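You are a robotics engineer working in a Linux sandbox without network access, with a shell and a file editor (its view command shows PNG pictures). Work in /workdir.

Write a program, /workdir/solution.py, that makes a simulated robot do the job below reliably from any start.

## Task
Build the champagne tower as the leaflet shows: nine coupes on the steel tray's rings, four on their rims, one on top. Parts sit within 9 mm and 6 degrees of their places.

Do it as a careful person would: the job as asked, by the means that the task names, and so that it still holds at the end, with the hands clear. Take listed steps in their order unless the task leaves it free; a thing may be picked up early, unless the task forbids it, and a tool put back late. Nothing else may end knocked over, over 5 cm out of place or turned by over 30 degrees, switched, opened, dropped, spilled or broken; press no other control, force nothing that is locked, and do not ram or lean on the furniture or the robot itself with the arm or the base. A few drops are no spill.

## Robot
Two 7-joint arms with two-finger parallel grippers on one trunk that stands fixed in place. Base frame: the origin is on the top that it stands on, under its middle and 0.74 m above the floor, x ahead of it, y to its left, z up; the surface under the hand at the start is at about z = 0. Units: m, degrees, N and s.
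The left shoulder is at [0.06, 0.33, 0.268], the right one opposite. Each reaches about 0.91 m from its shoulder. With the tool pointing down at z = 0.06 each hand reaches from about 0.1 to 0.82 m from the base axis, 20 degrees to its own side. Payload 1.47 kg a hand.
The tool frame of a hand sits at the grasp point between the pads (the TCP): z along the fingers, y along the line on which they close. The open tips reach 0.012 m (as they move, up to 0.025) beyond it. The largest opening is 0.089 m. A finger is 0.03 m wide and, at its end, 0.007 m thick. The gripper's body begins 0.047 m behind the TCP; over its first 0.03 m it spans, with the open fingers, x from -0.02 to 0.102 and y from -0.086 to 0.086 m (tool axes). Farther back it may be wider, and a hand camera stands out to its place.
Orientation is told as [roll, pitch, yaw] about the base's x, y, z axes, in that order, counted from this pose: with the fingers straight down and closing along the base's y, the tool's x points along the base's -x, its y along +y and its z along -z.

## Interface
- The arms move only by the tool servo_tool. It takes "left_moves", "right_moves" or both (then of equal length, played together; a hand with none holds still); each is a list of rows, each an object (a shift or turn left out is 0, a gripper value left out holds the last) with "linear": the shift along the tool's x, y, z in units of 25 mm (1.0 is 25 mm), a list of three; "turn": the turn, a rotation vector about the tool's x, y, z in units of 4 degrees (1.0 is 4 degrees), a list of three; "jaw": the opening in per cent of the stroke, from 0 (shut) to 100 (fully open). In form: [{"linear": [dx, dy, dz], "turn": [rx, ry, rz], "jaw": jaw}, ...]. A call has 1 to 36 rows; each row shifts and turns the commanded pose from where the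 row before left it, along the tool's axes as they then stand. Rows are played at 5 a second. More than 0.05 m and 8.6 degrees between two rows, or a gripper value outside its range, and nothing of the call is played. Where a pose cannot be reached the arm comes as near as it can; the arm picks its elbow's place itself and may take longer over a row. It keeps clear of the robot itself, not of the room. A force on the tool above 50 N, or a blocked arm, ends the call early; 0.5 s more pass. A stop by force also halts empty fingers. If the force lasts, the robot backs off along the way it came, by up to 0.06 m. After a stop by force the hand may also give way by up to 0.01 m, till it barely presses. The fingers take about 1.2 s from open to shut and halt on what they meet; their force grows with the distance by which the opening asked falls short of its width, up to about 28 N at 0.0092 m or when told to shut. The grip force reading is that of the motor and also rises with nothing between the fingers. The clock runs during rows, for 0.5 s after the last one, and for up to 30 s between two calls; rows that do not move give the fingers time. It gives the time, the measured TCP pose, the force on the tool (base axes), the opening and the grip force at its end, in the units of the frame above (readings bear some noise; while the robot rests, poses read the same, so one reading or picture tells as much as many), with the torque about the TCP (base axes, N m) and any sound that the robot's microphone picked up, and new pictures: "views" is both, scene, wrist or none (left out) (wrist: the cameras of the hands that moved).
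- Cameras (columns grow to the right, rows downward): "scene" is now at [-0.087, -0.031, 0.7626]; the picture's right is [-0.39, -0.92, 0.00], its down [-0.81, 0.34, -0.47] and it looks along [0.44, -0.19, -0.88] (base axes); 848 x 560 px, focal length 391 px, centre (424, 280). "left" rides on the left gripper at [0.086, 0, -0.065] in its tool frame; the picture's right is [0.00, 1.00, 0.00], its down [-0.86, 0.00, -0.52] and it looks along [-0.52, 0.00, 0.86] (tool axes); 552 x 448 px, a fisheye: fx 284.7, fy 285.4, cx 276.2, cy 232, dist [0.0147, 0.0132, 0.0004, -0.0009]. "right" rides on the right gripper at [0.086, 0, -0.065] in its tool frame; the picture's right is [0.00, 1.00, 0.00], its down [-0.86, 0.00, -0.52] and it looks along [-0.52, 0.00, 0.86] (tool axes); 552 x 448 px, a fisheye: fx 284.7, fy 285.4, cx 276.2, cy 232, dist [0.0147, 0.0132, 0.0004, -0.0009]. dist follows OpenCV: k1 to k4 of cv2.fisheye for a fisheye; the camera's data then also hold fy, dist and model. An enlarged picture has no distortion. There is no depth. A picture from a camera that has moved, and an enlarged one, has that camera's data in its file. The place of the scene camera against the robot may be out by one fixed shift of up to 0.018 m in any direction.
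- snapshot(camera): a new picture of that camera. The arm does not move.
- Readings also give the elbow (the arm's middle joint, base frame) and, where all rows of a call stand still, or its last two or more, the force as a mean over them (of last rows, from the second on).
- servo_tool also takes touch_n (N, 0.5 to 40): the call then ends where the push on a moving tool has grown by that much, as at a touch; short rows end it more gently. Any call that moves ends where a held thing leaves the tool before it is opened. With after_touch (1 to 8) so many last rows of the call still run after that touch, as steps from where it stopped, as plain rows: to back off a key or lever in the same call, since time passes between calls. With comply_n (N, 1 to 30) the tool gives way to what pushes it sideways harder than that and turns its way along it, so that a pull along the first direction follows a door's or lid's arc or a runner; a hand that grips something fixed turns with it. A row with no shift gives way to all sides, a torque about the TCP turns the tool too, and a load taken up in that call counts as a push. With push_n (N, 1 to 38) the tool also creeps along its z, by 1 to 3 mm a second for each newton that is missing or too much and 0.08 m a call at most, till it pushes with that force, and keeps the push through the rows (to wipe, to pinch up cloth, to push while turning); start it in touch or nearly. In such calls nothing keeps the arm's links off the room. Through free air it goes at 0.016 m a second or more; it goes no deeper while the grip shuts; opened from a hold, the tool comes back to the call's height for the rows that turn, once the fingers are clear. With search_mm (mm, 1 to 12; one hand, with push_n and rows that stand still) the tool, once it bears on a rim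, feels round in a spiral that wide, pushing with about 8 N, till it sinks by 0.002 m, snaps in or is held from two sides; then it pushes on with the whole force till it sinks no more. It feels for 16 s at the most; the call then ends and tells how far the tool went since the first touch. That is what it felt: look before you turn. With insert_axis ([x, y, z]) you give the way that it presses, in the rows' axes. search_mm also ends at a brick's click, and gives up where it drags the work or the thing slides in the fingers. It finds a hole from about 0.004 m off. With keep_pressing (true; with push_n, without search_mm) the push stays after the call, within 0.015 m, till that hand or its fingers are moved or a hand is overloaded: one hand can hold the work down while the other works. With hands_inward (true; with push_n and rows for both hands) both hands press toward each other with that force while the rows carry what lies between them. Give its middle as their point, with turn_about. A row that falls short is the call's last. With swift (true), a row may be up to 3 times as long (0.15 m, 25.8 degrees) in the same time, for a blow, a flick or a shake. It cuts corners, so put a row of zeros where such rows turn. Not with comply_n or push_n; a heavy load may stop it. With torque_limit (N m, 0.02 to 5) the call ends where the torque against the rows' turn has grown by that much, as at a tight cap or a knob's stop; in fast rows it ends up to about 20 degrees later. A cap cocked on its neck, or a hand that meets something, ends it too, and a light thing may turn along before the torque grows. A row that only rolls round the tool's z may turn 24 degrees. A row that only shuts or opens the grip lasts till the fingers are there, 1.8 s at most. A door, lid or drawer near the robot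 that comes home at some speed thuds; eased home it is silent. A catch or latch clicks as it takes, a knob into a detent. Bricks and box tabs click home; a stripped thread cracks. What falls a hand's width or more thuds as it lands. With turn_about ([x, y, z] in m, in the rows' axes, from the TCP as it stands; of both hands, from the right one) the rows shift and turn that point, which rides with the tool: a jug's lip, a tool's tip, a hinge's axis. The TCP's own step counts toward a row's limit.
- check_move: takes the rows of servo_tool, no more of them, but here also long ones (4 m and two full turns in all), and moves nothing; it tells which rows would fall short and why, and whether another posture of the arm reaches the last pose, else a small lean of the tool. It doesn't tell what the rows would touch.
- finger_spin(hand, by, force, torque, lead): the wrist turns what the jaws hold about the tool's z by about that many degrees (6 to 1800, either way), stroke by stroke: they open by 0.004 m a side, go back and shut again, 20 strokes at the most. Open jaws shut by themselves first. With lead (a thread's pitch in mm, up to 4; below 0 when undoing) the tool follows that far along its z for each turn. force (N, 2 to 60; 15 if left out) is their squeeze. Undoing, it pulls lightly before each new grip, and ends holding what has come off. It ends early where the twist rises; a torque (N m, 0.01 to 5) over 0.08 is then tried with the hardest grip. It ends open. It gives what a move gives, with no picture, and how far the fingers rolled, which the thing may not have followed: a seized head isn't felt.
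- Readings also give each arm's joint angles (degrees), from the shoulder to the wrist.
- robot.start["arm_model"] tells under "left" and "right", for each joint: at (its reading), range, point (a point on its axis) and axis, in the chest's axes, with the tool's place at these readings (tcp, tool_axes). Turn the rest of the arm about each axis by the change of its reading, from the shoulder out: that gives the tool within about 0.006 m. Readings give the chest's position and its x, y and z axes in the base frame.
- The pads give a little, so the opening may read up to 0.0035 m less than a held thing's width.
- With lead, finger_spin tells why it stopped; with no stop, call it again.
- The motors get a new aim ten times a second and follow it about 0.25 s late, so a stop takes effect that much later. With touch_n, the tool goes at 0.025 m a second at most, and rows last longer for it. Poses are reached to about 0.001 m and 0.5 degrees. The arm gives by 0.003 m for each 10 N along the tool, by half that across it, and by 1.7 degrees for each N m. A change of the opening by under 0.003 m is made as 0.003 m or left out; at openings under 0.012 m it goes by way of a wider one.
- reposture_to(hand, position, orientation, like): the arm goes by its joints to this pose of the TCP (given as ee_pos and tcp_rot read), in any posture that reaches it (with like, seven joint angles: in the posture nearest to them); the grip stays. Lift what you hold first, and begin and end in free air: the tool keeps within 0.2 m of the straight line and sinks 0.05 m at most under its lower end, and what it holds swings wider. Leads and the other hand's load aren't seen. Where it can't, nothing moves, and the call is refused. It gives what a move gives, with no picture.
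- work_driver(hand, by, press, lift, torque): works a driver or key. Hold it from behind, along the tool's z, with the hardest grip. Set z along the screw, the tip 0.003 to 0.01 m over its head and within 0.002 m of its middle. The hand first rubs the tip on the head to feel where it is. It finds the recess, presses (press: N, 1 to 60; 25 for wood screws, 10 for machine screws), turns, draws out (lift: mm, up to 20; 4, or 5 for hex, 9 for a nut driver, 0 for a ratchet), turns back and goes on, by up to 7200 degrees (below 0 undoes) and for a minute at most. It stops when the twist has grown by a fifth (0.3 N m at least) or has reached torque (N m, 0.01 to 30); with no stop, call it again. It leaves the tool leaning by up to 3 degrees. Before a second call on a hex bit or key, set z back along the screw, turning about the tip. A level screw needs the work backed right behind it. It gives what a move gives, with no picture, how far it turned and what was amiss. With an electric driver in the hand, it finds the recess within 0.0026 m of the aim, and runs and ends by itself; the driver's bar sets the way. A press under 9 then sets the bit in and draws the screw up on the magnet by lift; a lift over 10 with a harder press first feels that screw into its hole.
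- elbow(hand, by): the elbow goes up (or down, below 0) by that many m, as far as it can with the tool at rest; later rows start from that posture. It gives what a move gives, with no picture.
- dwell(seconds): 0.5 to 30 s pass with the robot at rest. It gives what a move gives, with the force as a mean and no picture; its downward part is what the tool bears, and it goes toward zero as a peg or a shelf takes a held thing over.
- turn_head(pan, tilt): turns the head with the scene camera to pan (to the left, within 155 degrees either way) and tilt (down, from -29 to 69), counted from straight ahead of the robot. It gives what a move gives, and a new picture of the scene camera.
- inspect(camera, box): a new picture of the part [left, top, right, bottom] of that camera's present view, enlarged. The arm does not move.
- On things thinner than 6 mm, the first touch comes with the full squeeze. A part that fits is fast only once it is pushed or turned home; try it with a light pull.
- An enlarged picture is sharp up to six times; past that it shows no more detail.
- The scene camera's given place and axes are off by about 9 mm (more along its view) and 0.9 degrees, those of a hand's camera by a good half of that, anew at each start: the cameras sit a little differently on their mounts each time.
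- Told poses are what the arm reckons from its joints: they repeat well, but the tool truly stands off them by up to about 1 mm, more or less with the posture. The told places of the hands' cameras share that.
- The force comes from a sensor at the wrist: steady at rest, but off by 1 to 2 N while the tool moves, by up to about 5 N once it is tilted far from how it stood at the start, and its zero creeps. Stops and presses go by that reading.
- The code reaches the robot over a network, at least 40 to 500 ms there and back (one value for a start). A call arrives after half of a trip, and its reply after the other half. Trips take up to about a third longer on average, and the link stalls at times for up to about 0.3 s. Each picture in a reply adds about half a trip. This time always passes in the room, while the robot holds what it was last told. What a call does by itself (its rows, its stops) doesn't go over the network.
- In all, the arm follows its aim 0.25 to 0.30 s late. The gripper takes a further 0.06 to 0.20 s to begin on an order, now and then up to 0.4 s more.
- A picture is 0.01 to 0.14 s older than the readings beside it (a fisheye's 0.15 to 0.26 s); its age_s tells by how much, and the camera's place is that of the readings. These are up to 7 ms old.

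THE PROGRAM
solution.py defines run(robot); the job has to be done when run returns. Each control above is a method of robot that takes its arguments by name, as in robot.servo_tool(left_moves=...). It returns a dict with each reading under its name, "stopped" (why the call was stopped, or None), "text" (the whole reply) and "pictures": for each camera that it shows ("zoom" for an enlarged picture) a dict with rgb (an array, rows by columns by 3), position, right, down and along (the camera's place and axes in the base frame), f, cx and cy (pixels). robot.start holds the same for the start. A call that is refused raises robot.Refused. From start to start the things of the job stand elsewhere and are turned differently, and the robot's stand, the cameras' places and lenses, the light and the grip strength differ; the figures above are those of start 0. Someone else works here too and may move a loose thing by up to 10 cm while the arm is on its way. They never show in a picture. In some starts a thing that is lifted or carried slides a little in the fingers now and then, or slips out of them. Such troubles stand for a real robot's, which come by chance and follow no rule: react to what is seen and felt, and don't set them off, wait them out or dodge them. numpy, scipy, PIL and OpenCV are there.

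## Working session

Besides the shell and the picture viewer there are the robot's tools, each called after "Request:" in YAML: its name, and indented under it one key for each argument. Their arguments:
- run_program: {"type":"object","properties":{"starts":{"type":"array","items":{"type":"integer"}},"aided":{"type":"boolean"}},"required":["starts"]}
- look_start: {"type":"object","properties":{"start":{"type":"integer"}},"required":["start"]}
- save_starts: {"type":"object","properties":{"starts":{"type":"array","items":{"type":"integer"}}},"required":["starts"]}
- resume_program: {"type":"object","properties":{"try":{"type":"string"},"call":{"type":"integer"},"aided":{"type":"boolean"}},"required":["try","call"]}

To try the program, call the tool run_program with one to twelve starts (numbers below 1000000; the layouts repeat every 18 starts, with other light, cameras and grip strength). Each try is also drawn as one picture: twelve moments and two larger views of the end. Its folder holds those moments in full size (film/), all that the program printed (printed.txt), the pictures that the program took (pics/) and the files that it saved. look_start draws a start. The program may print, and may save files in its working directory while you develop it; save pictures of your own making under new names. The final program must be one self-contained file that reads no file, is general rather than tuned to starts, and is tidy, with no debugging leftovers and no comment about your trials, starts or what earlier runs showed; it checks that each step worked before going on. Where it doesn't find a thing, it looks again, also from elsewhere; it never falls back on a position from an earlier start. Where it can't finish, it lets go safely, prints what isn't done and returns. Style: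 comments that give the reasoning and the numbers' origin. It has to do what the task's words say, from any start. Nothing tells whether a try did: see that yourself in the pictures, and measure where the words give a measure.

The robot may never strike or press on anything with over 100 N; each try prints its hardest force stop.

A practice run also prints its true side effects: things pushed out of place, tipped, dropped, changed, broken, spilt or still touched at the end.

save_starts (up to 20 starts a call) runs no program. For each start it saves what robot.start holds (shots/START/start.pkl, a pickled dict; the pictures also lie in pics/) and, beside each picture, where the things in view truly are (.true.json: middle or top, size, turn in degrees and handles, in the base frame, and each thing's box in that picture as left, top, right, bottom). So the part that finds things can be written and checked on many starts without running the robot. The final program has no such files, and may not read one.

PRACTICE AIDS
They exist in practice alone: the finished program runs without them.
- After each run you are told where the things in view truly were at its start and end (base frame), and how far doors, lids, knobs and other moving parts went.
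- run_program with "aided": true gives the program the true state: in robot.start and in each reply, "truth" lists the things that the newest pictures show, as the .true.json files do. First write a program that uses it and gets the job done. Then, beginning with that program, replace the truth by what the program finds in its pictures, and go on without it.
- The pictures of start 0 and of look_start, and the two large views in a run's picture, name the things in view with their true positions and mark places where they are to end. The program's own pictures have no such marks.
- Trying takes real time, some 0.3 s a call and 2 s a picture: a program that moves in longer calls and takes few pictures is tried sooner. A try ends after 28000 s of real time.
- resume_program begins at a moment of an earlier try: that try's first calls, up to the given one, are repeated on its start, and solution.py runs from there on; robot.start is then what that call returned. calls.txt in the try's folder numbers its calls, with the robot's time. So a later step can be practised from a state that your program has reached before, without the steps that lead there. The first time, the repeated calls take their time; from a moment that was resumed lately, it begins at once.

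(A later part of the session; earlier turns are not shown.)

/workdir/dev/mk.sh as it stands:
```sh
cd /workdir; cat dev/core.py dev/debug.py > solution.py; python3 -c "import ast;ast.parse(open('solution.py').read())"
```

```bash
cd /workdir && sed -n 800,1300p dev/core.py; cat dev/debug.py
```

```text
                          and apart(coupe.foot, self.left.shoulder) < 0.68),
                         key=lambda c: -self.awkwardness(c.foot))
        for coupe in awkward:
            for place in free(coupe):
                if place[0] == 0 and apart(self.foot_of(place), self.left.shoulder) < 0.655:
                    yield self.left, coupe, place
        # Those next to the tray go early, before the tower is high enough to be in the hand's way.
        for coupe in sorted(benched, key=lambda c: self.off_tray(c.foot)):
            for place in free(coupe)[:2]:
                yield self.right, coupe, place
        for coupe in awkward:
            for spot in self.free_spots(coupe)[:3]:
                yield self.left, coupe, spot

    # ---- moving one coupe

    def pick(self, job):
        """Pinches the coupe and lifts it a little. It is looked at twice on the way down."""
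        arm, coupe = job.arm, job.coupe
        planned = coupe.foot.copy()

        def confirmed_pinch():
            if coupe not in self.look(arm):
                self.coupes = [other for other in self.coupes if other is not coupe]
                raise Setback("a coupe is no longer where it was seen")
            if apart(coupe.foot, planned) > 0.015:
                raise Setback("a coupe has been moved")
            if self.finger_room(coupe.foot, job.take, coupe) < 0.002:
                raise Setback("another coupe is in the finger's way")
            return arm.pinch_stance(coupe.foot, job.take, job.side)

        pinch = arm.pinch_stance(coupe.foot, job.take, job.side)
        self.travel(arm, self.overlook(arm, pinch), job.route, look=True)
        pinch = confirmed_pinch()
        arm.go(at_height(pinch, pinch[2] + 0.03), look=True)    # the tips 14 mm above the rim
        pinch = confirmed_pinch()
        # 4 N is above the sensor's error in motion, and short rows make such a stop gentle.
        arm.follow([np.array([arm.stance, at_height(pinch, pinch[2] + 0.025)]),
                    np.array([at_height(pinch, pinch[2] + 0.025), pinch])], step=0.004, touch=4)
        arm.play([{"jaw": 0}])
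        if not arm.pinching():
            raise Setback("the fingers did not shut on a rim")
        self.coupes.remove(coupe)
        arm.grip = np.array([0, job.side * PINCH_RADIUS, PINCH_HEIGHT - BAND_HEIGHT]), -UP
        arm.rise(0.012, step=0.005, look=True)

    def inspect_grip(self, arm):
        """Measures the held coupe afresh. Returns the view and the other coupes seen in it."""
        for _ in range(2):
            if not arm.pinching():
                raise Setback("the coupe has slipped out of the fingers")
            view = arm.view()
            grip = view.find_held(arm.grip)
            if grip:
                arm.grip = grip
                return view, self.notice(view, held=arm.position + arm.axes @ grip[0])
            arm.rise(0.004, look=True)
        raise Setback("the coupe in the hand can't be made out")

    def firm(self, arm):
        """Whether the pads still have most of the upright wall, and the coupe hangs straight."""
        centre, axis = arm.grip
        lowest = centre[2] - PINCH_HEIGHT + BAND_HEIGHT - centre[1] * axis[1] / -axis[2]
        return lowest < 0.005 and -axis[2] > np.cos(np.radians(6))

    def drift(self, goal, view, seen):
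        """How far this view puts the goal's surroundings off their places on the tray.

        The arm's reckoning is out by up to 1 mm, differently in each posture; aiming at the
        goal as this view shows it takes that out."""
        if isinstance(goal, np.ndarray):
            return np.zeros(3)
        if goal[0] == 0:
            marks = view.find(MAT, RING_RADIUS)
            self.recheck_tray(marks)
        else:
            marks = [coupe.foot for coupe in seen if coupe.tier == goal[0] - 1]
        feet = [self.foot_of(place) for place in PLACES if place[0] == max(goal[0] - 1, 0)]
        offsets = [(mark - foot) * [1, 1, 0] for mark in marks for foot in feet
                   if apart(mark, foot) < IN_PLACE]
        return np.median(offsets, axis=0) if len(offsets) > 1 else np.zeros(3)

    def clear_of_neighbours(self, foot):
        """Shifts an aim by the little that keeps 3 mm between this bowl and the next ones."""
        aim = foot.copy()
        others = [c.foot for c in self.coupes if abs(c.foot[2] - foot[2]) < HEIGHT / 2]
        for _ in range(20):
            for other in others:
                away = aim[:2] - other[:2]
                distance = np.linalg.norm(away)
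                aim[:2] += 0.2 * away / distance * max(0, 2 * RADIUS + 0.003 - distance)
        if apart(aim, foot) > 0.005 or any(apart(aim, other) < 2 * RADIUS for other in others):
            raise Setback("another coupe stands in the way of this one's place")
        return aim

    def carry(self, arm, goal, heading):
        """Brings the held coupe above its goal, and returns where its foot is to stand."""
        for _ in range(3):
            planned = self.foot_of(goal)
            end = arm.holding_stance(planned, heading)
            arm.follow(self.crossing(arm, arm.stance, end, end[2] - planned[2]), look=True)
            drift = self.drift(goal, *self.inspect_grip(arm))
            if apart(self.foot_of(goal), planned) < IN_PLACE:
                return self.foot_of(goal) + drift
        raise Setback("the tray does not stay in one place")

    def lower(self, arm, foot, heading):
        """Lowers the held coupe in stages, each aimed anew, till its support bears it."""
        # At 45 mm the foot has passed the neighbours' rims and the bowl has not reached them.
        for height, step in ((0.045, 0.005), (0.010, 0.004), (0.002, 0.0015)):
            if arm.held_foot()[2] < foot[2] + height + 0.003:
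                continue
            aim = self.clear_of_neighbours(foot)
            end = arm.holding_stance(aim + height * UP, heading)
            above = at_height(end, max(arm.stance[2], end[2]))
            arm.follow([np.array([arm.stance, above]), np.array([above, end])], step=step,
                       touch=3.5, look=height > 0.005)
            if height > 0.005:
                self.inspect_grip(arm)
        # The coupe weighs 1.5 N and the wrist reads to 0.2 N at rest. The arm gives 0.3 mm a
        # newton, so after a step of 0.7 mm the foot presses with 2 N at most.
        hanging = arm.lift_force
        for _ in range(12):
            arm.play([{"linear": (-0.0007 * UP @ arm.axes / 0.025).tolist()}])
            if arm.lift_force > hanging + 0.8:
                return
        raise Setback("nothing bears the coupe where it should stand")

    def set_down(self, arm, foot, heading):
        for tries_left in (2, 1, 0):
            try:
                self.lower(arm, foot, heading)
                break
            except Setback:
                if not tries_left or not arm.pinching():
                    raise
                arm.rise(0.015, step=0.005, look=True)
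                self.inspect_grip(arm)
        standing = Coupe(arm.held_foot(), round(foot[2] / HEIGHT), np.inf)
        self.let_go(arm)
        self.coupes.append(standing)
        arm.go(self.overlook(arm, np.r_[arm.stance[:2], foot[2] + PINCH_HEIGHT, arm.stance[3], 0, 0]),
               look=True)
        if standing not in self.look(arm):
            self.coupes = [coupe for coupe in self.coupes if coupe is not standing]
            raise Setback("the coupe is not seen standing where it was put")

    def let_go(self, arm):
        """Opens the fingers and draws them straight up out of the bowl."""
        arm.grip = None
        arm.play([{"jaw": OPEN}])
        arm.rise(0.03, step=0.01)

    def move_coupe(self, job):
        arm, origin = job.arm, job.coupe.foot
        take, put = (bearing - job.side * np.pi / 2 for bearing in (job.take, job.put))
        try:
            self.pick(job)
            origin = job.coupe.foot
            self.inspect_grip(arm)
            if not self.firm(arm):
                raise Setback("the coupe has slid in the fingers")
            self.set_down(arm, self.carry(arm, job.goal, put), put)
        except Setback as setback:
            print("Setback:", setback)
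            if arm.grip is not None and arm.pinching():
                # Back to where it stood, which is known to be free and to bear it.
                if apart(arm.held_foot(), origin) > 0.02:
                    self.carry(arm, origin, take)
                self.set_down(arm, origin, take)
            else:
                self.withdraw(arm)

    def withdraw(self, arm):
        """Takes an empty hand up and looks at what it has left below."""
        if arm.gap < HELD_GAP[1]:
            self.let_go(arm)
        arm.grip = None
        above = np.r_[arm.stance[:2], max(arm.stance[2], LOOK_HEIGHT), arm.stance[3], 0, 0]
        arm.go(self.crossing(arm, above, above)[-1][-1], look=True)
        self.look(arm)

    # ---- the whole

    def prepare(self):
        for arm in (self.right, self.left):
            arm.go(at_height(arm.stance, SURVEY_HEIGHT + 0.02), jaw=OPEN)
        for further in (0.0, 0.05, -0.03):
            for arm in (self.left, self.right):
                self.survey(arm, further)
            if self.tray and self.left.mount is not None and len(self.coupes) >= len(PLACES):
                return

    def build(self):
        self.prepare()
        searches = [0.06, 0.0, -0.03]
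        for _ in range(4 * len(PLACES)):
            if not self.open_places():
                return
            job = next(filter(None, (self.plan(*choice) for choice in self.candidates())), None)
            if job:
                self.move_coupe(job)
            elif searches:
                further = searches.pop(0)
                for arm in (self.right, self.left):
                    self.survey(arm, further)
            else:
                return

    def finish(self):
        for arm in (self.right, self.left):
            self.park(arm)
        missing = self.open_places()
        print(f"Not done: {missing}" if missing else "The tower stands.")


def run(robot):
    builder = Builder(robot)
    builder.build()
    builder.finish()


# ======================= development wrapper (not part of the final program) =======================
import time as _time, traceback as _tb, pickle as _pk
_log=open('dbg.txt','w')
def _p(*a):
    print(*a,file=_log);_log.flush()
_out=print
def print(*a,**k):
    if k: return _out(*a,**k)
    _p('PRINT',*a);_out(*a)
np.set_printoptions(precision=4,suppress=True,linewidth=200)
class _Proxy:
    def __init__(s,r): s._r=r;s.start=r.start;s.Refused=r.Refused;s.n=0;s.truth=r.start.get('truth');s.rec=[]
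    def __getattr__(s,name):
        f=getattr(s._r,name)
        def call(**k):
            s.n+=1;r=f(**k)
            h='left' if ('left_moves' in k or k.get('hand')=='left' or k.get('camera')=='left') else 'right'
            extra=[x for x in r['text'].split('\n') if not x.startswith(('t:','left_','right_','chest','head','pictures'))]
            if h+'_ee_pos' in r:
                _p(f"#{s.n} {r['t']} {name[:5]} {h[0]} n={len(k.get(h+'_moves',[]))}",r[h+'_ee_pos'],r[h+'_tcp_rot'],'F',r[h+'_ft_force'],'gap',r[h+'_finger_gap'],[round(x) for x in r[h+'_joint angles']],'PIC' if r['pictures'] else '',*extra)
            if r['pictures'] and 'truth' in r: s.truth=r['truth']
            s.rec.append((s.n,name,h,{a:b for a,b in r.items() if a!='pictures'},{c:{a:b for a,b in p.items() if a!='rgb'} for c,p in r['pictures'].items()}))
            return r
        return call
def _near(px,foot):
    if not px.truth: return ''
    T=[t for t in px.truth if 'coupe' in t['name']]
    if not T: return ''
    t=min(T,key=lambda t:np.linalg.norm(np.array(t['centre'])-foot-[0,0,.0555]))
    return f"true err {((foot+[0,0,.0555]-t['centre'])*1e3).round(1)} tilt {t['tilt']}"
def _wrap(cls,name,after):
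    f=getattr(cls,name)
    def g(s,*a,**k):
        t=_time.process_time();r=f(s,*a,**k);after(s,r,_time.process_time()-t,*a);return r
    setattr(cls,name,g)
_wrap(Builder,'plan',lambda s,j,t,arm,c,g:_p('PLAN',arm.name,c.foot,g,f'{t:.1f}s',j and (j.side,round(np.degrees(j.take)),round(np.degrees(j.put)),round(j.route.room,3),j.route.hub is not None,len(j.route.postures))))
_wrap(Builder,'inspect_grip',lambda s,r,t,arm:_p('  GRIP',(arm.grip[0]*1e3).round(1),np.degrees(arm.grip[1][:2]).round(1),'foot',arm.held_foot(),_near(s.robot,arm.position+arm.axes@(arm.grip[0]-.0532*arm.grip[1])-[0,0,.0555]),'seen',len(r[1]),f'{t:.1f}s'))
_wrap(Builder,'drift',lambda s,r,t,*a:_p('  DRIFT',(r*1e3).round(1)))
_wrap(Builder,'look',lambda s,r,t,arm:_p('  LOOK seen',len(r),'known',len(s.coupes),*[(c.foot,_near(s.robot,c.foot)) for c in sorted(r,key=lambda c:apart(c.foot,arm.position))[:1]],f'{t:.1f}s'))
_wrap(Builder,'survey',lambda s,r,t,arm,*a:_p('SURVEY',arm.name,arm.mount,s.tray,len(s.coupes),f'{t:.1f}s\n',np.array([c.foot for c in s.coupes]).T))
_run=run
def run(robot):
    px=_Proxy(robot)
    try: _run(px)
    except Exception:
        _p(_tb.format_exc());_out(_tb.format_exc()[-600:])
    _pk.dump(px.rec,open('rec.pkl','wb'))
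```

```bash
cd /workdir && bash dev/mk.sh && echo ok
```

```text
ok
```

Request:
run_program:
  starts: [3]
  aided: true

```text
start 3: the program ran to its end; ended at 847 s after 291 calls; force stops 0; side effects: none; picture: runs/008_start3/film.png
truly, at the start (base frame, m): square steel tray middle [0.335, -0.3, 0.007], turned 90.0 degrees; gold-rimmed coupe middle [0.271, 0.217, 0.055], turned 176.0 degrees; gold-rimmed coupe middle [0.131, 0.131, 0.055], turned 156.0 degrees; gold-rimmed coupe middle [0.336, 0.071, 0.055], turned -169.0 degrees; gold-rimmed coupe middle [0.472, 0.102, 0.055], turned 67.0 degrees; gold-rimmed coupe middle [0.106, -0.125, 0.055], turned -78.0 degrees; gold-rimmed coupe middle [0.256, -0.075, 0.055], turned -72.0 degrees; gold-rimmed coupe middle [0.406, -0.055, 0.055], turned -113.0 degrees; gold-rimmed coupe middle [0.304, -0.788, 0.055], turned 174.0 degrees; gold-rimmed coupe middle [0.214, -0.663, 0.055], turned 70.0 degrees; gold-rimmed coupe middle [0.335, -0.65, 0.055], turned 100.0 degrees; gold-rimmed coupe middle [0.461, -0.693, 0.055], turned 139.0 degrees; gold-rimmed coupe middle [0.202, -0.524, 0.055], turned 179.0 degrees; gold-rimmed coupe middle [0.335, -0.532, 0.055], turned -149.0 degrees; gold-rimmed coupe middle [0.448, -0.526, 0.055], turned -94.0 degrees; leaflet middle [-0.01, -0.657, 0.133], turned 105.0 degrees
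truly, at the end (base frame, m): square steel tray middle [0.335, -0.3, 0.007], turned 90.0 degrees; gold-rimmed coupe middle [0.337, -0.299, 0.281], turned -139.0 degrees; gold-rimmed coupe middle [0.243, -0.207, 0.059], turned -104.0 degrees; gold-rimmed coupe middle [0.289, -0.253, 0.17], turned 103.0 degrees; gold-rimmed coupe middle [0.429, -0.206, 0.059], turned 96.0 degrees; gold-rimmed coupe middle [0.336, -0.207, 0.059], turned -2.0 degrees; gold-rimmed coupe middle [0.242, -0.3, 0.059], turned -74.0 degrees; gold-rimmed coupe middle [0.427, -0.392, 0.059], turned -161.0 degrees; gold-rimmed coupe middle [0.381, -0.252, 0.17], turned -111.0 degrees; gold-rimmed coupe middle [0.291, -0.346, 0.17], turned 73.0 degrees; gold-rimmed coupe middle [0.426, -0.3, 0.059], turned -153.0 degrees; gold-rimmed coupe middle [0.383, -0.348, 0.17], turned -128.0 degrees; gold-rimmed coupe middle [0.243, -0.392, 0.059], turned -150.0 degrees; gold-rimmed coupe middle [0.334, -0.3, 0.059], turned -44.0 degrees; gold-rimmed coupe middle [0.335, -0.393, 0.059], turned -18.0 degrees; leaflet middle [-0.01, -0.657, 0.133], turned 105.0 degrees
The tower stands.
```

View /workdir/runs/008_start3/film.png

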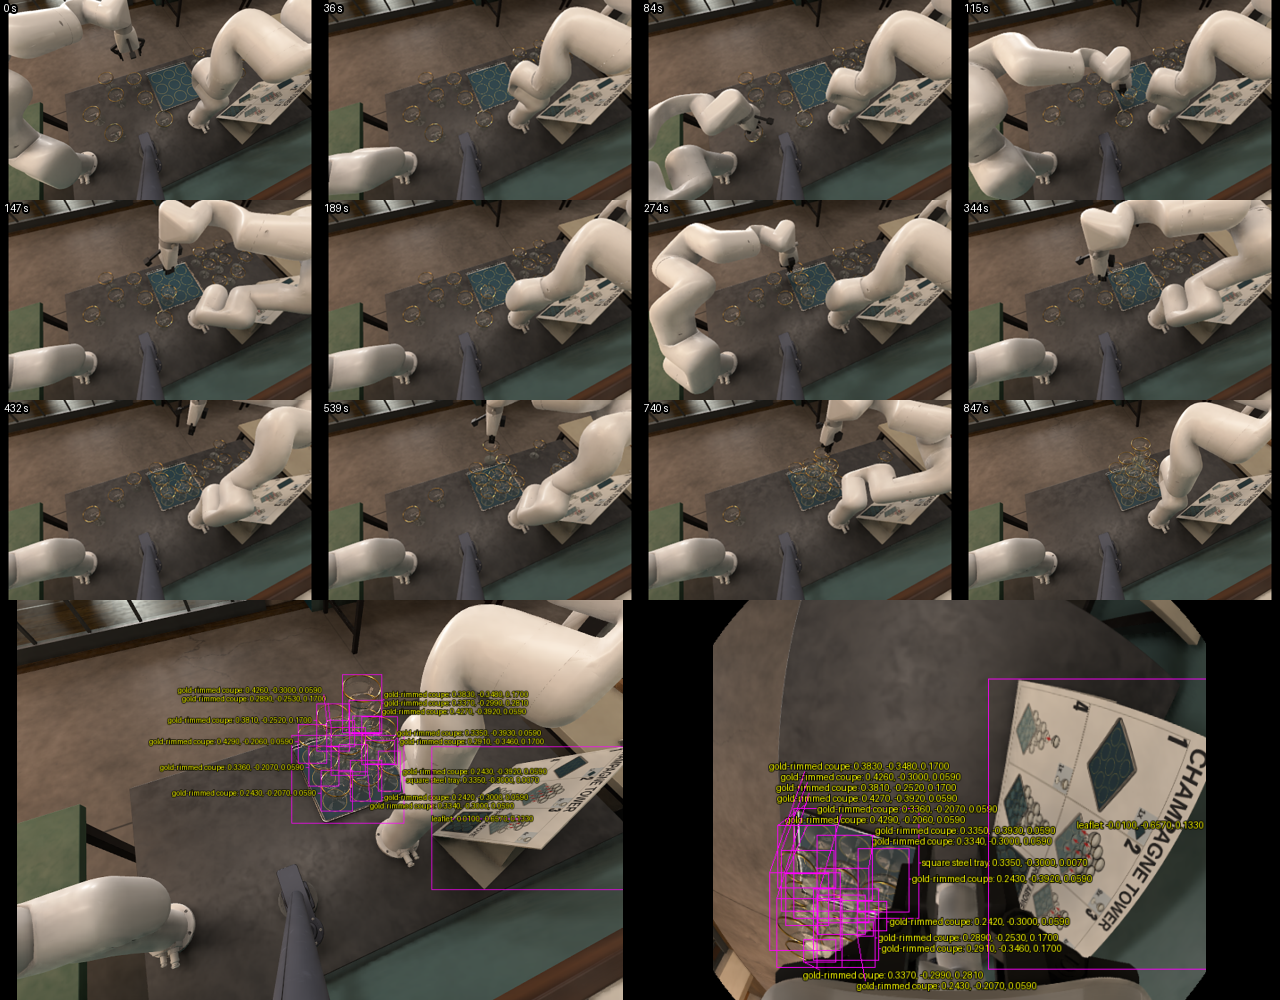

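```bash
cd /workdir && cut -c1-220 runs/008_start3/dbg.txt | head -90
```

```text
#1 2.0 servo r n=7 [0.068, -0.73, 0.3596] [-0.2, 0.0, 0.1] F [-0.2, -0.1, 0.3] gap 0.0197 [-85, -15, -3, 111, -1, 84, 92]  right joints allow a turn about the tool's z of: [90.0, -330.0]
#2 4.0 servo l n=7 [0.4564, -0.0759, 0.3595] [-0.1, -0.2, 0.0] F [0.3, -0.1, -0.4] gap 0.0197 [40, 20, 8, 70, -3, 90, -133]  left joints allow a turn about the tool's z of: [40.0, -320.0]
#3 8.7 servo r n=20 [0.2075, -0.7348, 0.3595] [0.2, -0.1, 109.8] F [0.0, -0.2, 0.4] gap 0.0197 [-66, -9, -4, 105, -1, 84, 1]  right joints allow a turn about the tool's z of: [170.0, -170.0]
#4 14.9 servo l n=28 [0.4919, 0.1729, 0.3403] [0.1, -0.2, 159.8] F [-0.1, -0.1, 0.1] gap 0.0197 [29, -4, -8, 102, 0, 81, 0] PIC left joints allow a turn about the tool's z of: [170.0, -170.0]
#5 19.6 servo l n=20 [0.3571, 0.0326, 0.3398] [0.0, -0.4, 55.1] F [-0.2, 0.1, -0.4] gap 0.0197 [48, -11, -3, 110, -1, 81, -79] PIC left joints allow a turn about the tool's z of: [100.0, -260.0]
#6 23.3 servo l n=15 [0.314, -0.1469, 0.3408] [0.5, 0.1, 117.8] F [-0.2, 0.0, -0.3] gap 0.0197 [56, 13, 7, 83, -1, 84, 1] PIC left joints allow a turn about the tool's z of: [180.0, -180.0]
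#7 27.9 servo l n=19 [0.3174, -0.0007, 0.3411] [0.1, 0.3, -151.9] F [-0.3, -0.1, -0.5] gap 0.0197 [49, -12, 3, 111, 0, 81, 80] PIC left joints allow a turn about the tool's z of: [260.0, -100.0]
SURVEY left [-0.0007  0.0061  0.0042 -0.004   0.0058 -0.0055] None 7 2.7s
 [[ 0.2569  0.3363  0.406   0.4719  0.1325  0.2713  0.1074]
 [-0.0747  0.0706 -0.0559  0.1019  0.1298  0.2157 -0.1266]
 [ 0.0012 -0.0005  0.0003  0.      0.0017  0.0004  0.0015]]
#8 35.5 servo l n=22 [0.4107, 0.577, 0.3609] [-0.3, 0.1, -144.9] F [-0.4, -0.4, -0.2] gap 0.0197 [19, -14, -47, 105, -11, 85, 9]  left joints allow a turn about the tool's z of: [230.0, -170.0]
#9 39.9 servo r n=18 [0.2759, -0.7357, 0.3406] [0.0, 0.5, -161.9] F [-0.1, 0.0, 0.2] gap 0.0197 [-56, -4, -6, 103, 0, 81, -80] PIC right joints allow a turn about the tool's z of: [250.0, -90.0]
#10 43.6 servo r n=15 [0.4164, -0.6513, 0.3391] [0.1, -0.3, 138.2] F [0.1, 0.3, 0.4] gap 0.0197 [-46, 0, 4, 98, 0, 82, 0] PIC right joints allow a turn about the tool's z of: [170.0, -170.0]
#11 47.7 servo r n=17 [0.3721, -0.6107, 0.3405] [-0.2, 0.0, 57.8] F [-0.1, -0.2, 0.4] gap 0.0197 [-48, -12, 5, 111, 1, 80, 79] PIC right joints allow a turn about the tool's z of: [100.0, -260.0]
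#12 51.0 servo r n=13 [0.4364, -0.3831, 0.3398] [0.2, 0.2, 91.9] F [0.2, -0.3, 0.4] gap 0.0197 [-33, -21, 21, 118, 7, 82, 74] PIC right joints allow a turn about the tool's z of: [160.0, -260.0]
#13 55.6 servo r n=19 [0.4382, -0.2965, 0.3396] [-0.1, 0.1, -175.0] F [0.4, -0.1, 0.3] gap 0.0197 [-13, -20, 15, 118, 5, 81, -5] PIC right joints allow a turn about the tool's z of: [240.0, -180.0]
#14 60.1 servo r n=19 [0.4168, -0.1999, 0.3401] [-0.2, 0.0, -79.8] F [0.1, -0.3, 0.3] gap 0.0197 [4, -20, 13, 118, 4, 82, -84] PIC right joints allow a turn about the tool's z of: [320.0, -100.0]
SURVEY right [ 0.0019  0.0013 -0.0004 -0.0031  0.0076  0.0031] (np.complex128(0.3348754638236689-0.29954229539168514j), np.complex128(0.9999991095873867+0.001334475340196313j)) 14 5.0s
 [[ 0.2569  0.3363  0.4061  0.4719  0.1325  0.2713  0.1074  0.2018  0.214   0.3041  0.3348  0.335   0.4478  0.461 ]
 [-0.0747  0.0706 -0.0547  0.1019  0.1298  0.2157 -0.1266 -0.5243 -0.6624 -0.7874 -0.6494 -0.5311 -0.5253 -0.6925]
 [ 0.0012 -0.0005 -0.0019  0.      0.0017  0.0004  0.0015  0.0003  0.0001  0.0002  0.      0.0002  0.0002  0.0004]]
#15 71.2 servo r n=28 [0.2067, -0.7342, 0.3582] [-0.4, 0.0, 110.3] F [0.4, -0.4, 0.4] gap 0.0197 [-43, -10, -24, 106, -4, 84, 3]  right joints allow a turn about the tool's z of: [170.0, -180.0]
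PLAN left [0.1325 0.1298 0.0017] (0, -1.0, 1.0) 0.1s (1, 330, 75, 0.04, False, 0)
#16 77.3 servo l n=27 [0.168, 0.1086, 0.2633] [0.3, 0.0, 60.1] F [-0.2, 0.1, -0.1] gap 0.0197 [73, -48, -7, 149, -5, 79, -50] PIC left joints allow a turn about the tool's z of: [190.0, -300.0]
  LOOK seen 5 known 14 (array([ 0.1317,  0.1308, -0.0006]), 'true err [ 0.7 -0.2 -0.1] tilt 0') 0.2s
#17 79.8 servo l n=8 [0.1677, 0.1105, 0.1492] [-0.2, -0.1, 60.1] F [0.1, -0.3, -0.2] gap 0.0197 [72, -43, -9, 166, -7, 57, -50] PIC left joints allow a turn about the tool's z of: [180.0, -290.0]
  LOOK seen 1 known 14 (array([ 0.1314,  0.1317, -0.0004]), 'true err [0.4 0.7 0.1] tilt 0') 0.1s
#18 83.6 servo l n=15 [0.1673, 0.1106, 0.1191] [-0.2, 0.4, 59.6] F [-0.1, -0.2, -0.3] gap 0.0197 [72, -40, -10, 170, -8, 50, -51]  left joints allow a turn about the tool's z of: [170.0, -280.0]
#19 85.4 servo l n=3 [0.1674, 0.1106, 0.1191] [-0.2, 0.3, 59.6] F [0.2, 0.0, 0.0] gap 0.0067 [72, -40, -10, 169, -8, 50, -51]  left joints allow a turn about the tool's z of: [170.0, -280.0]
#20 87.7 servo l n=8 [0.1669, 0.1106, 0.1311] [-0.3, 0.4, 59.6] F [-0.1, -0.3, -1.3] gap 0.0067 [72, -42, -9, 168, -8, 53, -51] PIC left joints allow a turn about the tool's z of: [170.0, -280.0]
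  GRIP [-1.9 40.6 11.1] [ 0.1 -0.9] foot [0.1316 0.1328 0.0111] true err [-0.8  0.8 -0.4] tilt 0 seen 0 0.1s
#21 93.7 servo l n=26 [0.257, -0.1689, 0.2635] [-1.2, 0.0, 165.2] F [0.1, 0.1, -1.5] gap 0.0067 [62, 13, 8, 95, -2, 73, 55] PIC left joints allow a turn about the tool's z of: [230.0, -120.0]
  GRIP [-1.5 41.4 10.5] [-0.2 -0.4] foot [ 0.2458 -0.207   0.1434] true err [ 0.4 -0.7 -0.1] tilt 1 seen 3 0.2s
  DRIFT [ 0.5 -1.   0. ]
#22 99.9 servo l n=26 [0.2553, -0.1688, 0.1679] [-0.3, -0.2, 165.2] F [0.1, -0.1, -1.5] gap 0.0067 [61, 16, 8, 107, -3, 58, 56] PIC left joints allow a turn about the tool's z of: [240.0, -120.0]
  GRIP [ 0.2 39.1  7.1] [-1.3  0.9] foot [ 0.2481 -0.2051  0.0519] true err [3.8 2.1 3.4] tilt 1 seen 1 0.1s
#23 104.0 servo l n=16 [0.2532, -0.1706, 0.1293] [0.9, -1.3, 164.6] F [-0.3, -0.2, -1.5] gap 0.0067 [64, 19, 5, 110, 0, 52, 53] PIC left joints allow a turn about the tool's z of: [260.0, -130.0]
  GRIP [ 0.3 39.   7.5] [-1.   1.1] foot [ 0.2425 -0.2079  0.0137] true err [3.7 1.9 3.2] tilt 2 seen 1 0.2s
#24 106.7 servo l n=11 [0.2535, -0.1721, 0.1234] [1.0, -1.1, 165.1] F [-0.5, 0.1, -0.2] gap 0.0067 [64, 20, 5, 110, 0, 50, 54]  left joints allow a turn about the tool's z of: [260.0, -130.0] stopped in row 9 (left hand)
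#25 109.1 servo l n=9 [0.2528, -0.171, 0.1385] [0.9, -1.1, 165.2] F [-0.6, 0.0, -1.9] gap 0.0067 [64, 18, 5, 109, 0, 53, 54] PIC left joints allow a turn about the tool's z of: [260.0, -130.0]
  GRIP [-1.  41.3 10. ] [-0.2  0.2] foot [ 0.2391 -0.2117  0.0205] true err [ 1.1 -0.2  1. ] tilt 2 seen 1 0.2s
#26 111.6 servo l n=8 [0.255, -0.169, 0.1316] [0.4, -0.1, 165.2] F [-0.3, -0.5, -1.5] gap 0.0067 [64, 18, 5, 110, -2, 51, 55] PIC left joints allow a turn about the tool's z of: [260.0, -130.0]
  GRIP [ 0.5 38.6  7. ] [-1.1  1.3] foot [ 0.2479 -0.2054  0.0162] true err [3.7 2.  3.7] tilt 0 seen 1 0.1s
#27 115.2 servo l n=16 [0.2531, -0.1721, 0.1232] [1.0, -0.9, 164.6] F [0.3, -0.3, 0.0] gap 0.0067 [64, 20, 5, 110, 0, 50, 54]  left joints allow a turn about the tool's z of: [260.0, -130.0] stopped in row 14 (left hand)
#28 117.7 servo l n=9 [0.253, -0.171, 0.1379] [0.9, -1.0, 164.6] F [-0.1, 0.2, -1.5] gap 0.0067 [64, 18, 5, 109, 0, 53, 54] PIC left joints allow a turn about the tool's z of: [260.0, -130.0]
  GRIP [ 0.2 39.   7.3] [-1.2  1. ] foot [ 0.2431 -0.2087  0.0225] true err [3.9 2.3 3. ] tilt 1 seen 1 0.1s
#29 120.3 servo l n=9 [0.2535, -0.1709, 0.1284] [1.3, -1.6, 165.1] F [-0.1, -0.4, -1.9] gap 0.0067 [63, 19, 6, 110, 0, 51, 53] PIC left joints allow a turn about the tool's z of: [260.0, -130.0]
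  GRIP [ 0.2 39.   7.3] [-1.2  1.1] foot [ 0.2427 -0.209   0.0133] true err [4.1 2.1 2.8] tilt 2 seen 1 0.1s
#30 123.4 servo l n=11 [0.253, -0.1714, 0.1229] [1.4, -0.9, 165.1] F [-0.3, -0.2, 1.8] gap 0.0067 [63, 19, 5, 110, 0, 50, 54]  left joints allow a turn about the tool's z of: [260.0, -130.0]
#31 124.6 servo l n=3 [0.253, -0.1716, 0.123] [1.3, -0.9, 165.1] F [-0.8, 0.9, 3.9] gap 0.0067 [63, 19, 5, 110, 0, 50, 54]  left joints allow a turn about the tool's z of: [260.0, -130.0]
#32 127.1 servo l n=3 [0.253, -0.1715, 0.123] [1.3, -1.0, 165.1] F [-0.7, -0.1, -0.1] gap 0.0191 [63, 19, 6, 110, 0, 50, 54]  left joints allow a turn about the tool's z of: [260.0, -130.0]
#33 129.3 servo l n=8 [0.2532, -0.1712, 0.1502] [1.3, -1.0, 165.1] F [-0.2, -0.3, -0.5] gap 0.0191 [63, 17, 6, 109, 0, 54, 54]  left joints allow a turn about the tool's z of: [260.0, -130.0]
#34 131.5 servo l n=8 [0.2531, -0.1724, 0.2633] [-0.3, 0.0, 165.1] F [0.0, -0.4, 0.2] gap 0.0191 [63, 12, 6, 96, -2, 72, 55] PIC left joints allow a turn about the tool's z of: [230.0, -120.0]
  LOOK seen 4 known 14 (array([ 0.2403, -0.2113,  0.0039]), 'true err [ 0.3 -0.3  0.4] tilt 0') 0.1s
#35 137.9 servo l n=28 [0.4115, 0.5767, 0.3607] [0.1, 0.0, -145.0] F [-0.1, -0.1, -0.3] gap 0.0191 [12, -13, -42, 105, -8, 85, 7]  left joints allow a turn about the tool's z of: [230.0, -170.0]
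PLAN right [ 0.2403 -0.2113  0.0039] (0, -1.0, 1.0) 0.2s (-1, 0, 0, 0.04, True, 3)
#36 139.5 servo r n=4 [0.2135, -0.7534, 0.3579] [0.0, -0.2, 109.8] F [0.7, 0.1, 0.1] gap 0.0197 [-43, -6, -25, 101, -2, 84, 2]  right joints allow a turn about the tool's z of: [170.0, -180.0]
#37 141.0 repos r n=0 [0.2131, -0.7534, 0.3579] [0.0, -0.2, 109.8] F [0.3, -0.3, 0.3] gap 0.0197 [-13, -9, -52, 101, -7, 84, 6] 
#38 147.2 servo r n=28 [0.282, -0.2114, 0.2637] [-0.1, 0.0, -90.0] F [0.5, -0.3, 0.0] gap 0.0197 [40, -47, -9, 148, -7, 78, -54] PIC right joints allow a turn about the tool's z of: [290.0, -210.0]
  LOOK seen 4 known 14 (array([ 0.2406, -0.21  ,  0.0043]), 'true err [0.6 1.  0.8] tilt 0') 0.1s
#39 149.6 servo r n=8 [0.2815, -0.2105, 0.1545] [-0.1, -0.1, -90.0] F [0.3, 0.2, 0.3] gap 0.0197 [39, -42, -11, 164, -9, 58, -54] PIC right joints allow a turn about the tool's z of: [290.0, -170.0]
  LOOK seen 2 known 14 (array([ 0.2409, -0.21  ,  0.0037]), 'true err [0.9 1.  0.2] tilt 0') 0.1s
#40 153.4 servo r n=15 [0.282, -0.2097, 0.1236] [-0.1, -0.1, -90.0] F [0.6, -0.4, 0.3] gap 0.0197 [39, -38, -12, 167, -10, 50, -54]  right joints allow a turn about the tool's z of: [290.0, -160.0]
#41 155.2 servo r n=3 [0.282, -0.2097, 0.1236] [0.0, -0.1, -90.0] F [0.5, -0.7, 0.0] gap 0.0061 [39, -38, -12, 167, -10, 50, -54]  right joints allow a turn about the tool's z of: [290.0, -160.0]
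#42 157.5 servo r n=8 [0.2824, -0.2092, 0.1353] [0.2, 0.0, -90.0] F [0.2, -0.3, -1.2] gap 0.0061 [39, -39, -12, 166, -9, 53, -54] PIC right joints allow a turn about the tool's z of: [290.0, -170.0]
  GRIP [ -0.6 -39.7  11.8] [0.4 0.8] foot [ 0.2416 -0.2105  0.0147] true err [-0.8 -0.1 -0.8] tilt 0 seen 0 0.1s
#43 160.3 servo r n=10 [0.2827, -0.2076, 0.2657] [0.5, 0.5, -90.1] F [0.3, 0.3, -1.4] gap 0.0061 [41, -47, -9, 148, -7, 78, -54] PIC right joints allow a turn about the tool's z of: [290.0, -210.0]
  GRIP [ -0.3 -39.7  12. ] [0.3 0.4] foot [ 0.2432 -0.2073  0.1447] true err [ 0.1  0.5 -0.8] tilt 1 seen 3 0.2s
  DRIFT [0.3 0.5 0. ]
#44 166.6 servo r n=26 [0.2833, -0.2066, 0.1702] [0.5, 0.5, -90.1] F [0.4, 0.1, -1.0] gap 0.0061 [40, -43, -11, 162, -8, 60, -54] PIC right joints allow a turn about the tool's z of: [290.0, -180.0]
  GRIP [ -0.2 -40.2  12. ] [0.4 0.6] foot [ 0.2429 -0.2064  0.0491] true err [-0.9 -0.5 -0.4] tilt 1 seen 1 0.1s
#45 170.4 servo r n=15 [0.2837, -0.2063, 0.1351] [0.9, -0.1, -90.1] F [0.6, 0.0, -1.2] gap 0.0061 [40, -39, -11, 166, -10, 52, -53] PIC right joints allow a turn about the tool's z of: [290.0, -170.0]
  GRIP [ -0.4 -39.7  11.9] [0.3 0.7] foot [ 0.2446 -0.2075  0.0139] true err [-0.6 -0.1 -0.6] tilt 1 seen 0 0.1s
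#46 173.4 servo r n=11 [0.283, -0.2071, 0.1262] [0.7, 0.5, -89.6] F [0.2, 0.1, -0.9] gap 0.0061 [39, -38, -12, 168, -10, 50, -54]  right joints allow a turn about the tool's z of: [290.0, -160.0]
#47 174.7 servo r n=3 [0.283, -0.2071, 0.1257] [0.7, 0.5, -89.6] F [0.5, 0.1, -1.5] gap 0.0061 [39, -38, -12, 168, -10, 50, -54]  right joints allow a turn about the tool's z of: [290.0, -160.0]
#48 175.9 servo r n=3 [0.2833, -0.2069, 0.1251] [0.7, 0.5, -89.6] F [0.4, 0.2, -1.4] gap 0.0061 [39, -38, -12, 168, -10, 50, -54]  right joints allow a turn about the tool's z of: [290.0, -160.0]
#49 177.2 servo r n=3 [0.2834, -0.2069, 0.1248] [0.6, 0.5, -89.6] F [0.6, 0.3, 0.0] gap 0.0061 [39, -38, -12, 168, -10, 50, -54]  right joints allow a turn about the tool's z of: [290.0, -160.0]
#50 178.8 servo r n=3 [0.283, -0.2072, 0.1239] [0.6, 0.5, -89.6] F [0.3, 0.1, 0.1] gap 0.02 [39, -38, -12, 168, -10, 49, -54]  right joints allow a turn about the tool's z of: [290.0, -160.0]
#51 181.0 servo r n=8 [0.283, -0.2072, 0.1539] [0.6, 0.5, -89.6] F [0.6, 0.1, 0.3] gap 0.02 [40, -42, -11, 164, -9, 56, -54]  right joints allow a turn about the tool's z of: [290.0, -170.0]
#52 183.3 servo r n=8 [0.2825, -0.2072, 0.2635] [0.1, 0.0, -89.6] F [0.5, 0.5, 0.0] gap 0.02 [40, -46, -8, 148, -6, 78, -55] PIC right joints allow a turn about the tool's z of: [290.0, -200.0]
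  LOOK seen 4 known 14 (array([ 0.2438, -0.2067,  0.0042]), 'true err [-0.2  0.3  0.7] tilt 0') 0.1s
#53 189.5 servo r n=27 [0.2057, -0.7339, 0.3599] [-0.3, -0.1, 110.1] F [0.5, -0.1, 0.0] gap 0.02 [-15, -15, -48, 105, -10, 85, 9]  right joints allow a turn about the tool's z of: [170.0, -230.0]
PLAN left [ 0.1068 -0.1252  0.0009] (0, 0.0, 1.0) 0.4s (1, 15, 90, np.float64(0.023), False, 0)
#54 196.2 servo l n=29 [0.1465, -0.1143, 0.26] [-0.1, -0.2, 104.9] F [-0.3, 0.1, -0.4] gap 0.0191 [60, -4, 19, 116, 1, 68, 3] PIC left joints allow a turn about the tool's z of: [20.0, -170.0]
  LOOK seen 6 known 14 (array([ 0.1058, -0.1259,  0.0001]), 'true err [-0.2 -0.9  0.6] tilt 0') 0.1s
#55 198.7 servo l n=8 [0.1461, -0.1155, 0.1493] [0.2, 0.0, 104.9] F [-0.4, -0.5, -0.4] gap 0.0191 [59, 3, 20, 128, -1, 50, 5] PIC left joints allow a turn about the tool's z of: [20.0, -170.0]
  LOOK seen 3 known 14 (array([ 0.1056, -0.1254,  0.0002]), 'true err [-0.4 -0.4  0.7] tilt 0') 0.1s
#56 202.4 servo l n=15 [0.145, -0.1153, 0.1205] [0.0, 0.2, 105.2] F [-0.1, -0.1, -0.3] gap 0.0191 [59, 6, 20, 130, -3, 45, 6]  left joints allow a turn about the tool's z of: [180.0, -170.0]
#57 204.1 servo l n=3 [0.145, -0.1153, 0.1204] [0.0, 0.2, 105.2] F [0.0, -0.2, -0.4] gap 0.0067 [59, 6, 20, 130, -3, 45, 6]  left joints allow a turn about the tool's z of: [180.0, -170.0]
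```

```bash
cd /workdir && ls -la --time-style=full-iso runs/008_start3 | head -20; ls -la --time-style=full-iso solution.py; ls -la --time-style=full-iso runs/008_start3/pics | awk 'NR%30==4{print $7,$9}'; ls runs/008_start3/pics | wc -l; cat runs/008_start3/printed.txt; grep -E "PLAN|PRINT|stopped|repos" runs/008_start3/dbg.txt | cut -c1-200
```

```text
total 2956
drwxr-xr-x 4 agent agent    4096 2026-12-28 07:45:00.000497734 +0000 .
drwxr-xr-x 9 agent agent    4096 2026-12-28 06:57:45.992394153 +0000 ..
-rw-r--r-- 1 agent agent    6588 1970-01-01 00:00:00.000000000 +0000 calls.txt
-rw-r--r-- 1 agent agent   71261 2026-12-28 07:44:11.252495952 +0000 dbg.txt
drwxr-xr-x 2 agent agent    4096 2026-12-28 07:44:59.900497730 +0000 film
-rw-r--r-- 1 agent agent 1524652 1970-01-01 00:00:00.000000000 +0000 film.png
drwxr-xr-x 2 agent agent   12288 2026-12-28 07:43:48.517208537 +0000 pics
-rw-r--r-- 1 agent agent      18 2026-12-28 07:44:11.252495952 +0000 printed.txt
-rw-r--r-- 1 agent agent 1323997 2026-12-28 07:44:11.260495953 +0000 rec.pkl
-rw-r--r-- 1 agent agent   54464 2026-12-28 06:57:45.997697166 +0000 solution.py
-rw-r--r-- 1 agent agent 54464 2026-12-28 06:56:55.665605436 +0000 solution.py
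00:00:00.000000000 000_left.json
00:00:00.000000000 030_left.json
00:00:00.000000000 073_right.json
00:00:00.000000000 120_right.json
00:00:00.000000000 159_right.json
00:00:00.000000000 199_right.json
00:00:00.000000000 239_right.json
00:00:00.000000000 275_right.json
00:00:00.000000000 319_right.json
254
The tower stands.
PLAN left [0.1325 0.1298 0.0017] (0, -1.0, 1.0) 0.1s (1, 330, 75, 0.04, False, 0)
#24 106.7 servo l n=11 [0.2535, -0.1721, 0.1234] [1.0, -1.1, 165.1] F [-0.5, 0.1, -0.2] gap 0.0067 [64, 20, 5, 110, 0, 50, 54]  left joints allow a turn about the tool's z of: [260.0, -130.0] stopped 
#27 115.2 servo l n=16 [0.2531, -0.1721, 0.1232] [1.0, -0.9, 164.6] F [0.3, -0.3, 0.0] gap 0.0067 [64, 20, 5, 110, 0, 50, 54]  left joints allow a turn about the tool's z of: [260.0, -130.0] stopped i
PLAN right [ 0.2403 -0.2113  0.0039] (0, -1.0, 1.0) 0.2s (-1, 0, 0, 0.04, True, 3)
#37 141.0 repos r n=0 [0.2131, -0.7534, 0.3579] [0.0, -0.2, 109.8] F [0.3, -0.3, 0.3] gap 0.0197 [-13, -9, -52, 101, -7, 84, 6] 
PLAN left [ 0.1068 -0.1252  0.0009] (0, 0.0, 1.0) 0.4s (1, 15, 90, np.float64(0.023), False, 0)
PLAN left [0.4675 0.0969 0.0016] (0, 1.0, 1.0) 0.1s (1, 60, 90, 0.04, False, 0)
PLAN right [ 0.2018 -0.5243  0.0003] (0, -1.0, -1.0) 0.3s (1, 345, 15, np.float64(0.025), True, 5)
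#89 289.3 repos r n=0 [0.2127, -0.7535, 0.3606] [0.4, 0.0, 110.1] F [0.2, 0.4, 0.2] gap 0.02 [-36, -6, -32, 101, -4, 84, 3] 
#90 290.7 repos r n=0 [0.2127, -0.7534, 0.3608] [0.4, 0.0, 110.0] F [-0.1, 0.2, 0.2] gap 0.02 [-65, -5, -5, 101, -1, 84, 0] 
PLAN right [ 0.2566 -0.0742 -0.0009] (0, -1.0, 0.0) 0.4s (-1, 330, 330, np.float64(0.031), True, 8)
#106 335.1 repos r n=0 [0.4978, -0.432, 0.263] [0.0, 0.0, 105.3] F [0.1, 0.3, 0.1] gap 0.02 [-31, -5, 17, 117, 2, 68, 60] 
#107 336.4 repos r n=0 [0.4978, -0.4315, 0.2631] [0.0, 0.0, 105.3] F [0.2, 0.5, 0.2] gap 0.02 [-9, -5, -4, 117, 0, 68, 62] 
#108 338.1 repos r n=0 [0.4982, -0.4316, 0.2629] [0.0, -0.1, 105.3] F [0.2, 0.6, 0.3] gap 0.02 [32, -7, -43, 117, -5, 68, 66] 
PLAN right [ 0.4478 -0.5253  0.0002] (0, 0.0, -1.0) 0.1s (-1, 240, 315, 0.04, True, 0)
PLAN right [ 0.3347 -0.5313  0.0016] (0, 0.0, 0.0) 0.2s (-1, 225, 330, np.float64(0.04), True, 4)
#141 431.7 repos r n=0 [0.492, -0.457, 0.2634] [0.2, -0.1, -135.0] F [0.4, 0.7, -0.2] gap 0.0191 [60, -16, -69, 116, -16, 70, -48] 
#142 433.1 repos r n=0 [0.4921, -0.4567, 0.2631] [0.4, 0.0, -134.9] F [0.5, 0.5, 0.1] gap 0.0191 [32, -8, -46, 117, -6, 68, -57] 
PLAN right [ 0.4066 -0.0549 -0.0001] (0, 1.0, -1.0) 0.0s (-1, 300, 255, 0.04, False, 0)
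PLAN right [ 0.3351 -0.6499 -0.0002] (0, 1.0, 0.0) 0.0s (-1, 225, 330, 0.04, False, 0)
PLAN right [ 0.2139 -0.6623  0.0004] (1, -0.5, -0.5) 0.3s (1, 30, 30, 0.04, True, 7)
#190 567.8 repos r n=0 [0.51, -0.3179, 0.2626] [-0.3, 0.0, -119.8] F [0.0, 0.7, -0.4] gap 0.0191 [39, -6, -36, 116, -4, 69, -56] 
#191 569.2 repos r n=0 [0.5099, -0.3182, 0.2629] [-0.4, 0.0, -119.8] F [0.3, 0.5, -0.6] gap 0.0191 [14, -5, -12, 116, -1, 69, -58] 
#192 570.8 repos r n=0 [0.5099, -0.3182, 0.2629] [-0.3, 0.0, -119.8] F [0.4, 0.6, -0.1] gap 0.0191 [-21, -5, 22, 116, 2, 69, -60] 
PLAN right [ 0.3363  0.0706 -0.0005] (1, -0.5, 0.5) 0.2s (1, 150, 60, 0.04, True, 2)
#208 612.0 repos r n=0 [0.5108, -0.324, 0.3744] [0.1, 0.0, 120.5] F [0.0, 0.7, -0.2] gap 0.02 [-64, -10, 58, 98, 8, 87, 54] 
PLAN right [ 0.2846 -0.2529  0.1147] (1, -0.5, 0.5) 0.2s (-1, 345, 345, 0.04, True, 3)
#223 659.6 repos r n=0 [0.4701, -0.1452, 0.3754] [0.0, 0.2, 149.6] F [0.4, 0.5, 0.0] gap 0.02 [-104, 8, 133, 98, -6, 87, 60] 
PLAN right [ 0.4607 -0.6924 -0.0008] (1, 0.5, -0.5) 0.1s (-1, 195, 285, 0.04, False, 0)
PLAN right [ 0.3036 -0.7875 -0.0004] (1, 0.5, 0.5) 0.1s (1, 30, 105, 0.04, False, 0)
PLAN right [0.2726 0.2172 0.0009] (2, 0.0, 0.0) 0.0s (-1, 285, 330, 0.04, False, 0)
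#290 842.0 repos r n=0 [0.5101, -0.3156, 0.4849] [-0.2, 0.1, -120.1] F [0.6, 0.5, -0.2] gap 0.02 [-62, 9, 74, 69, -9, 108, -51] 
PRINT The tower stands.
```

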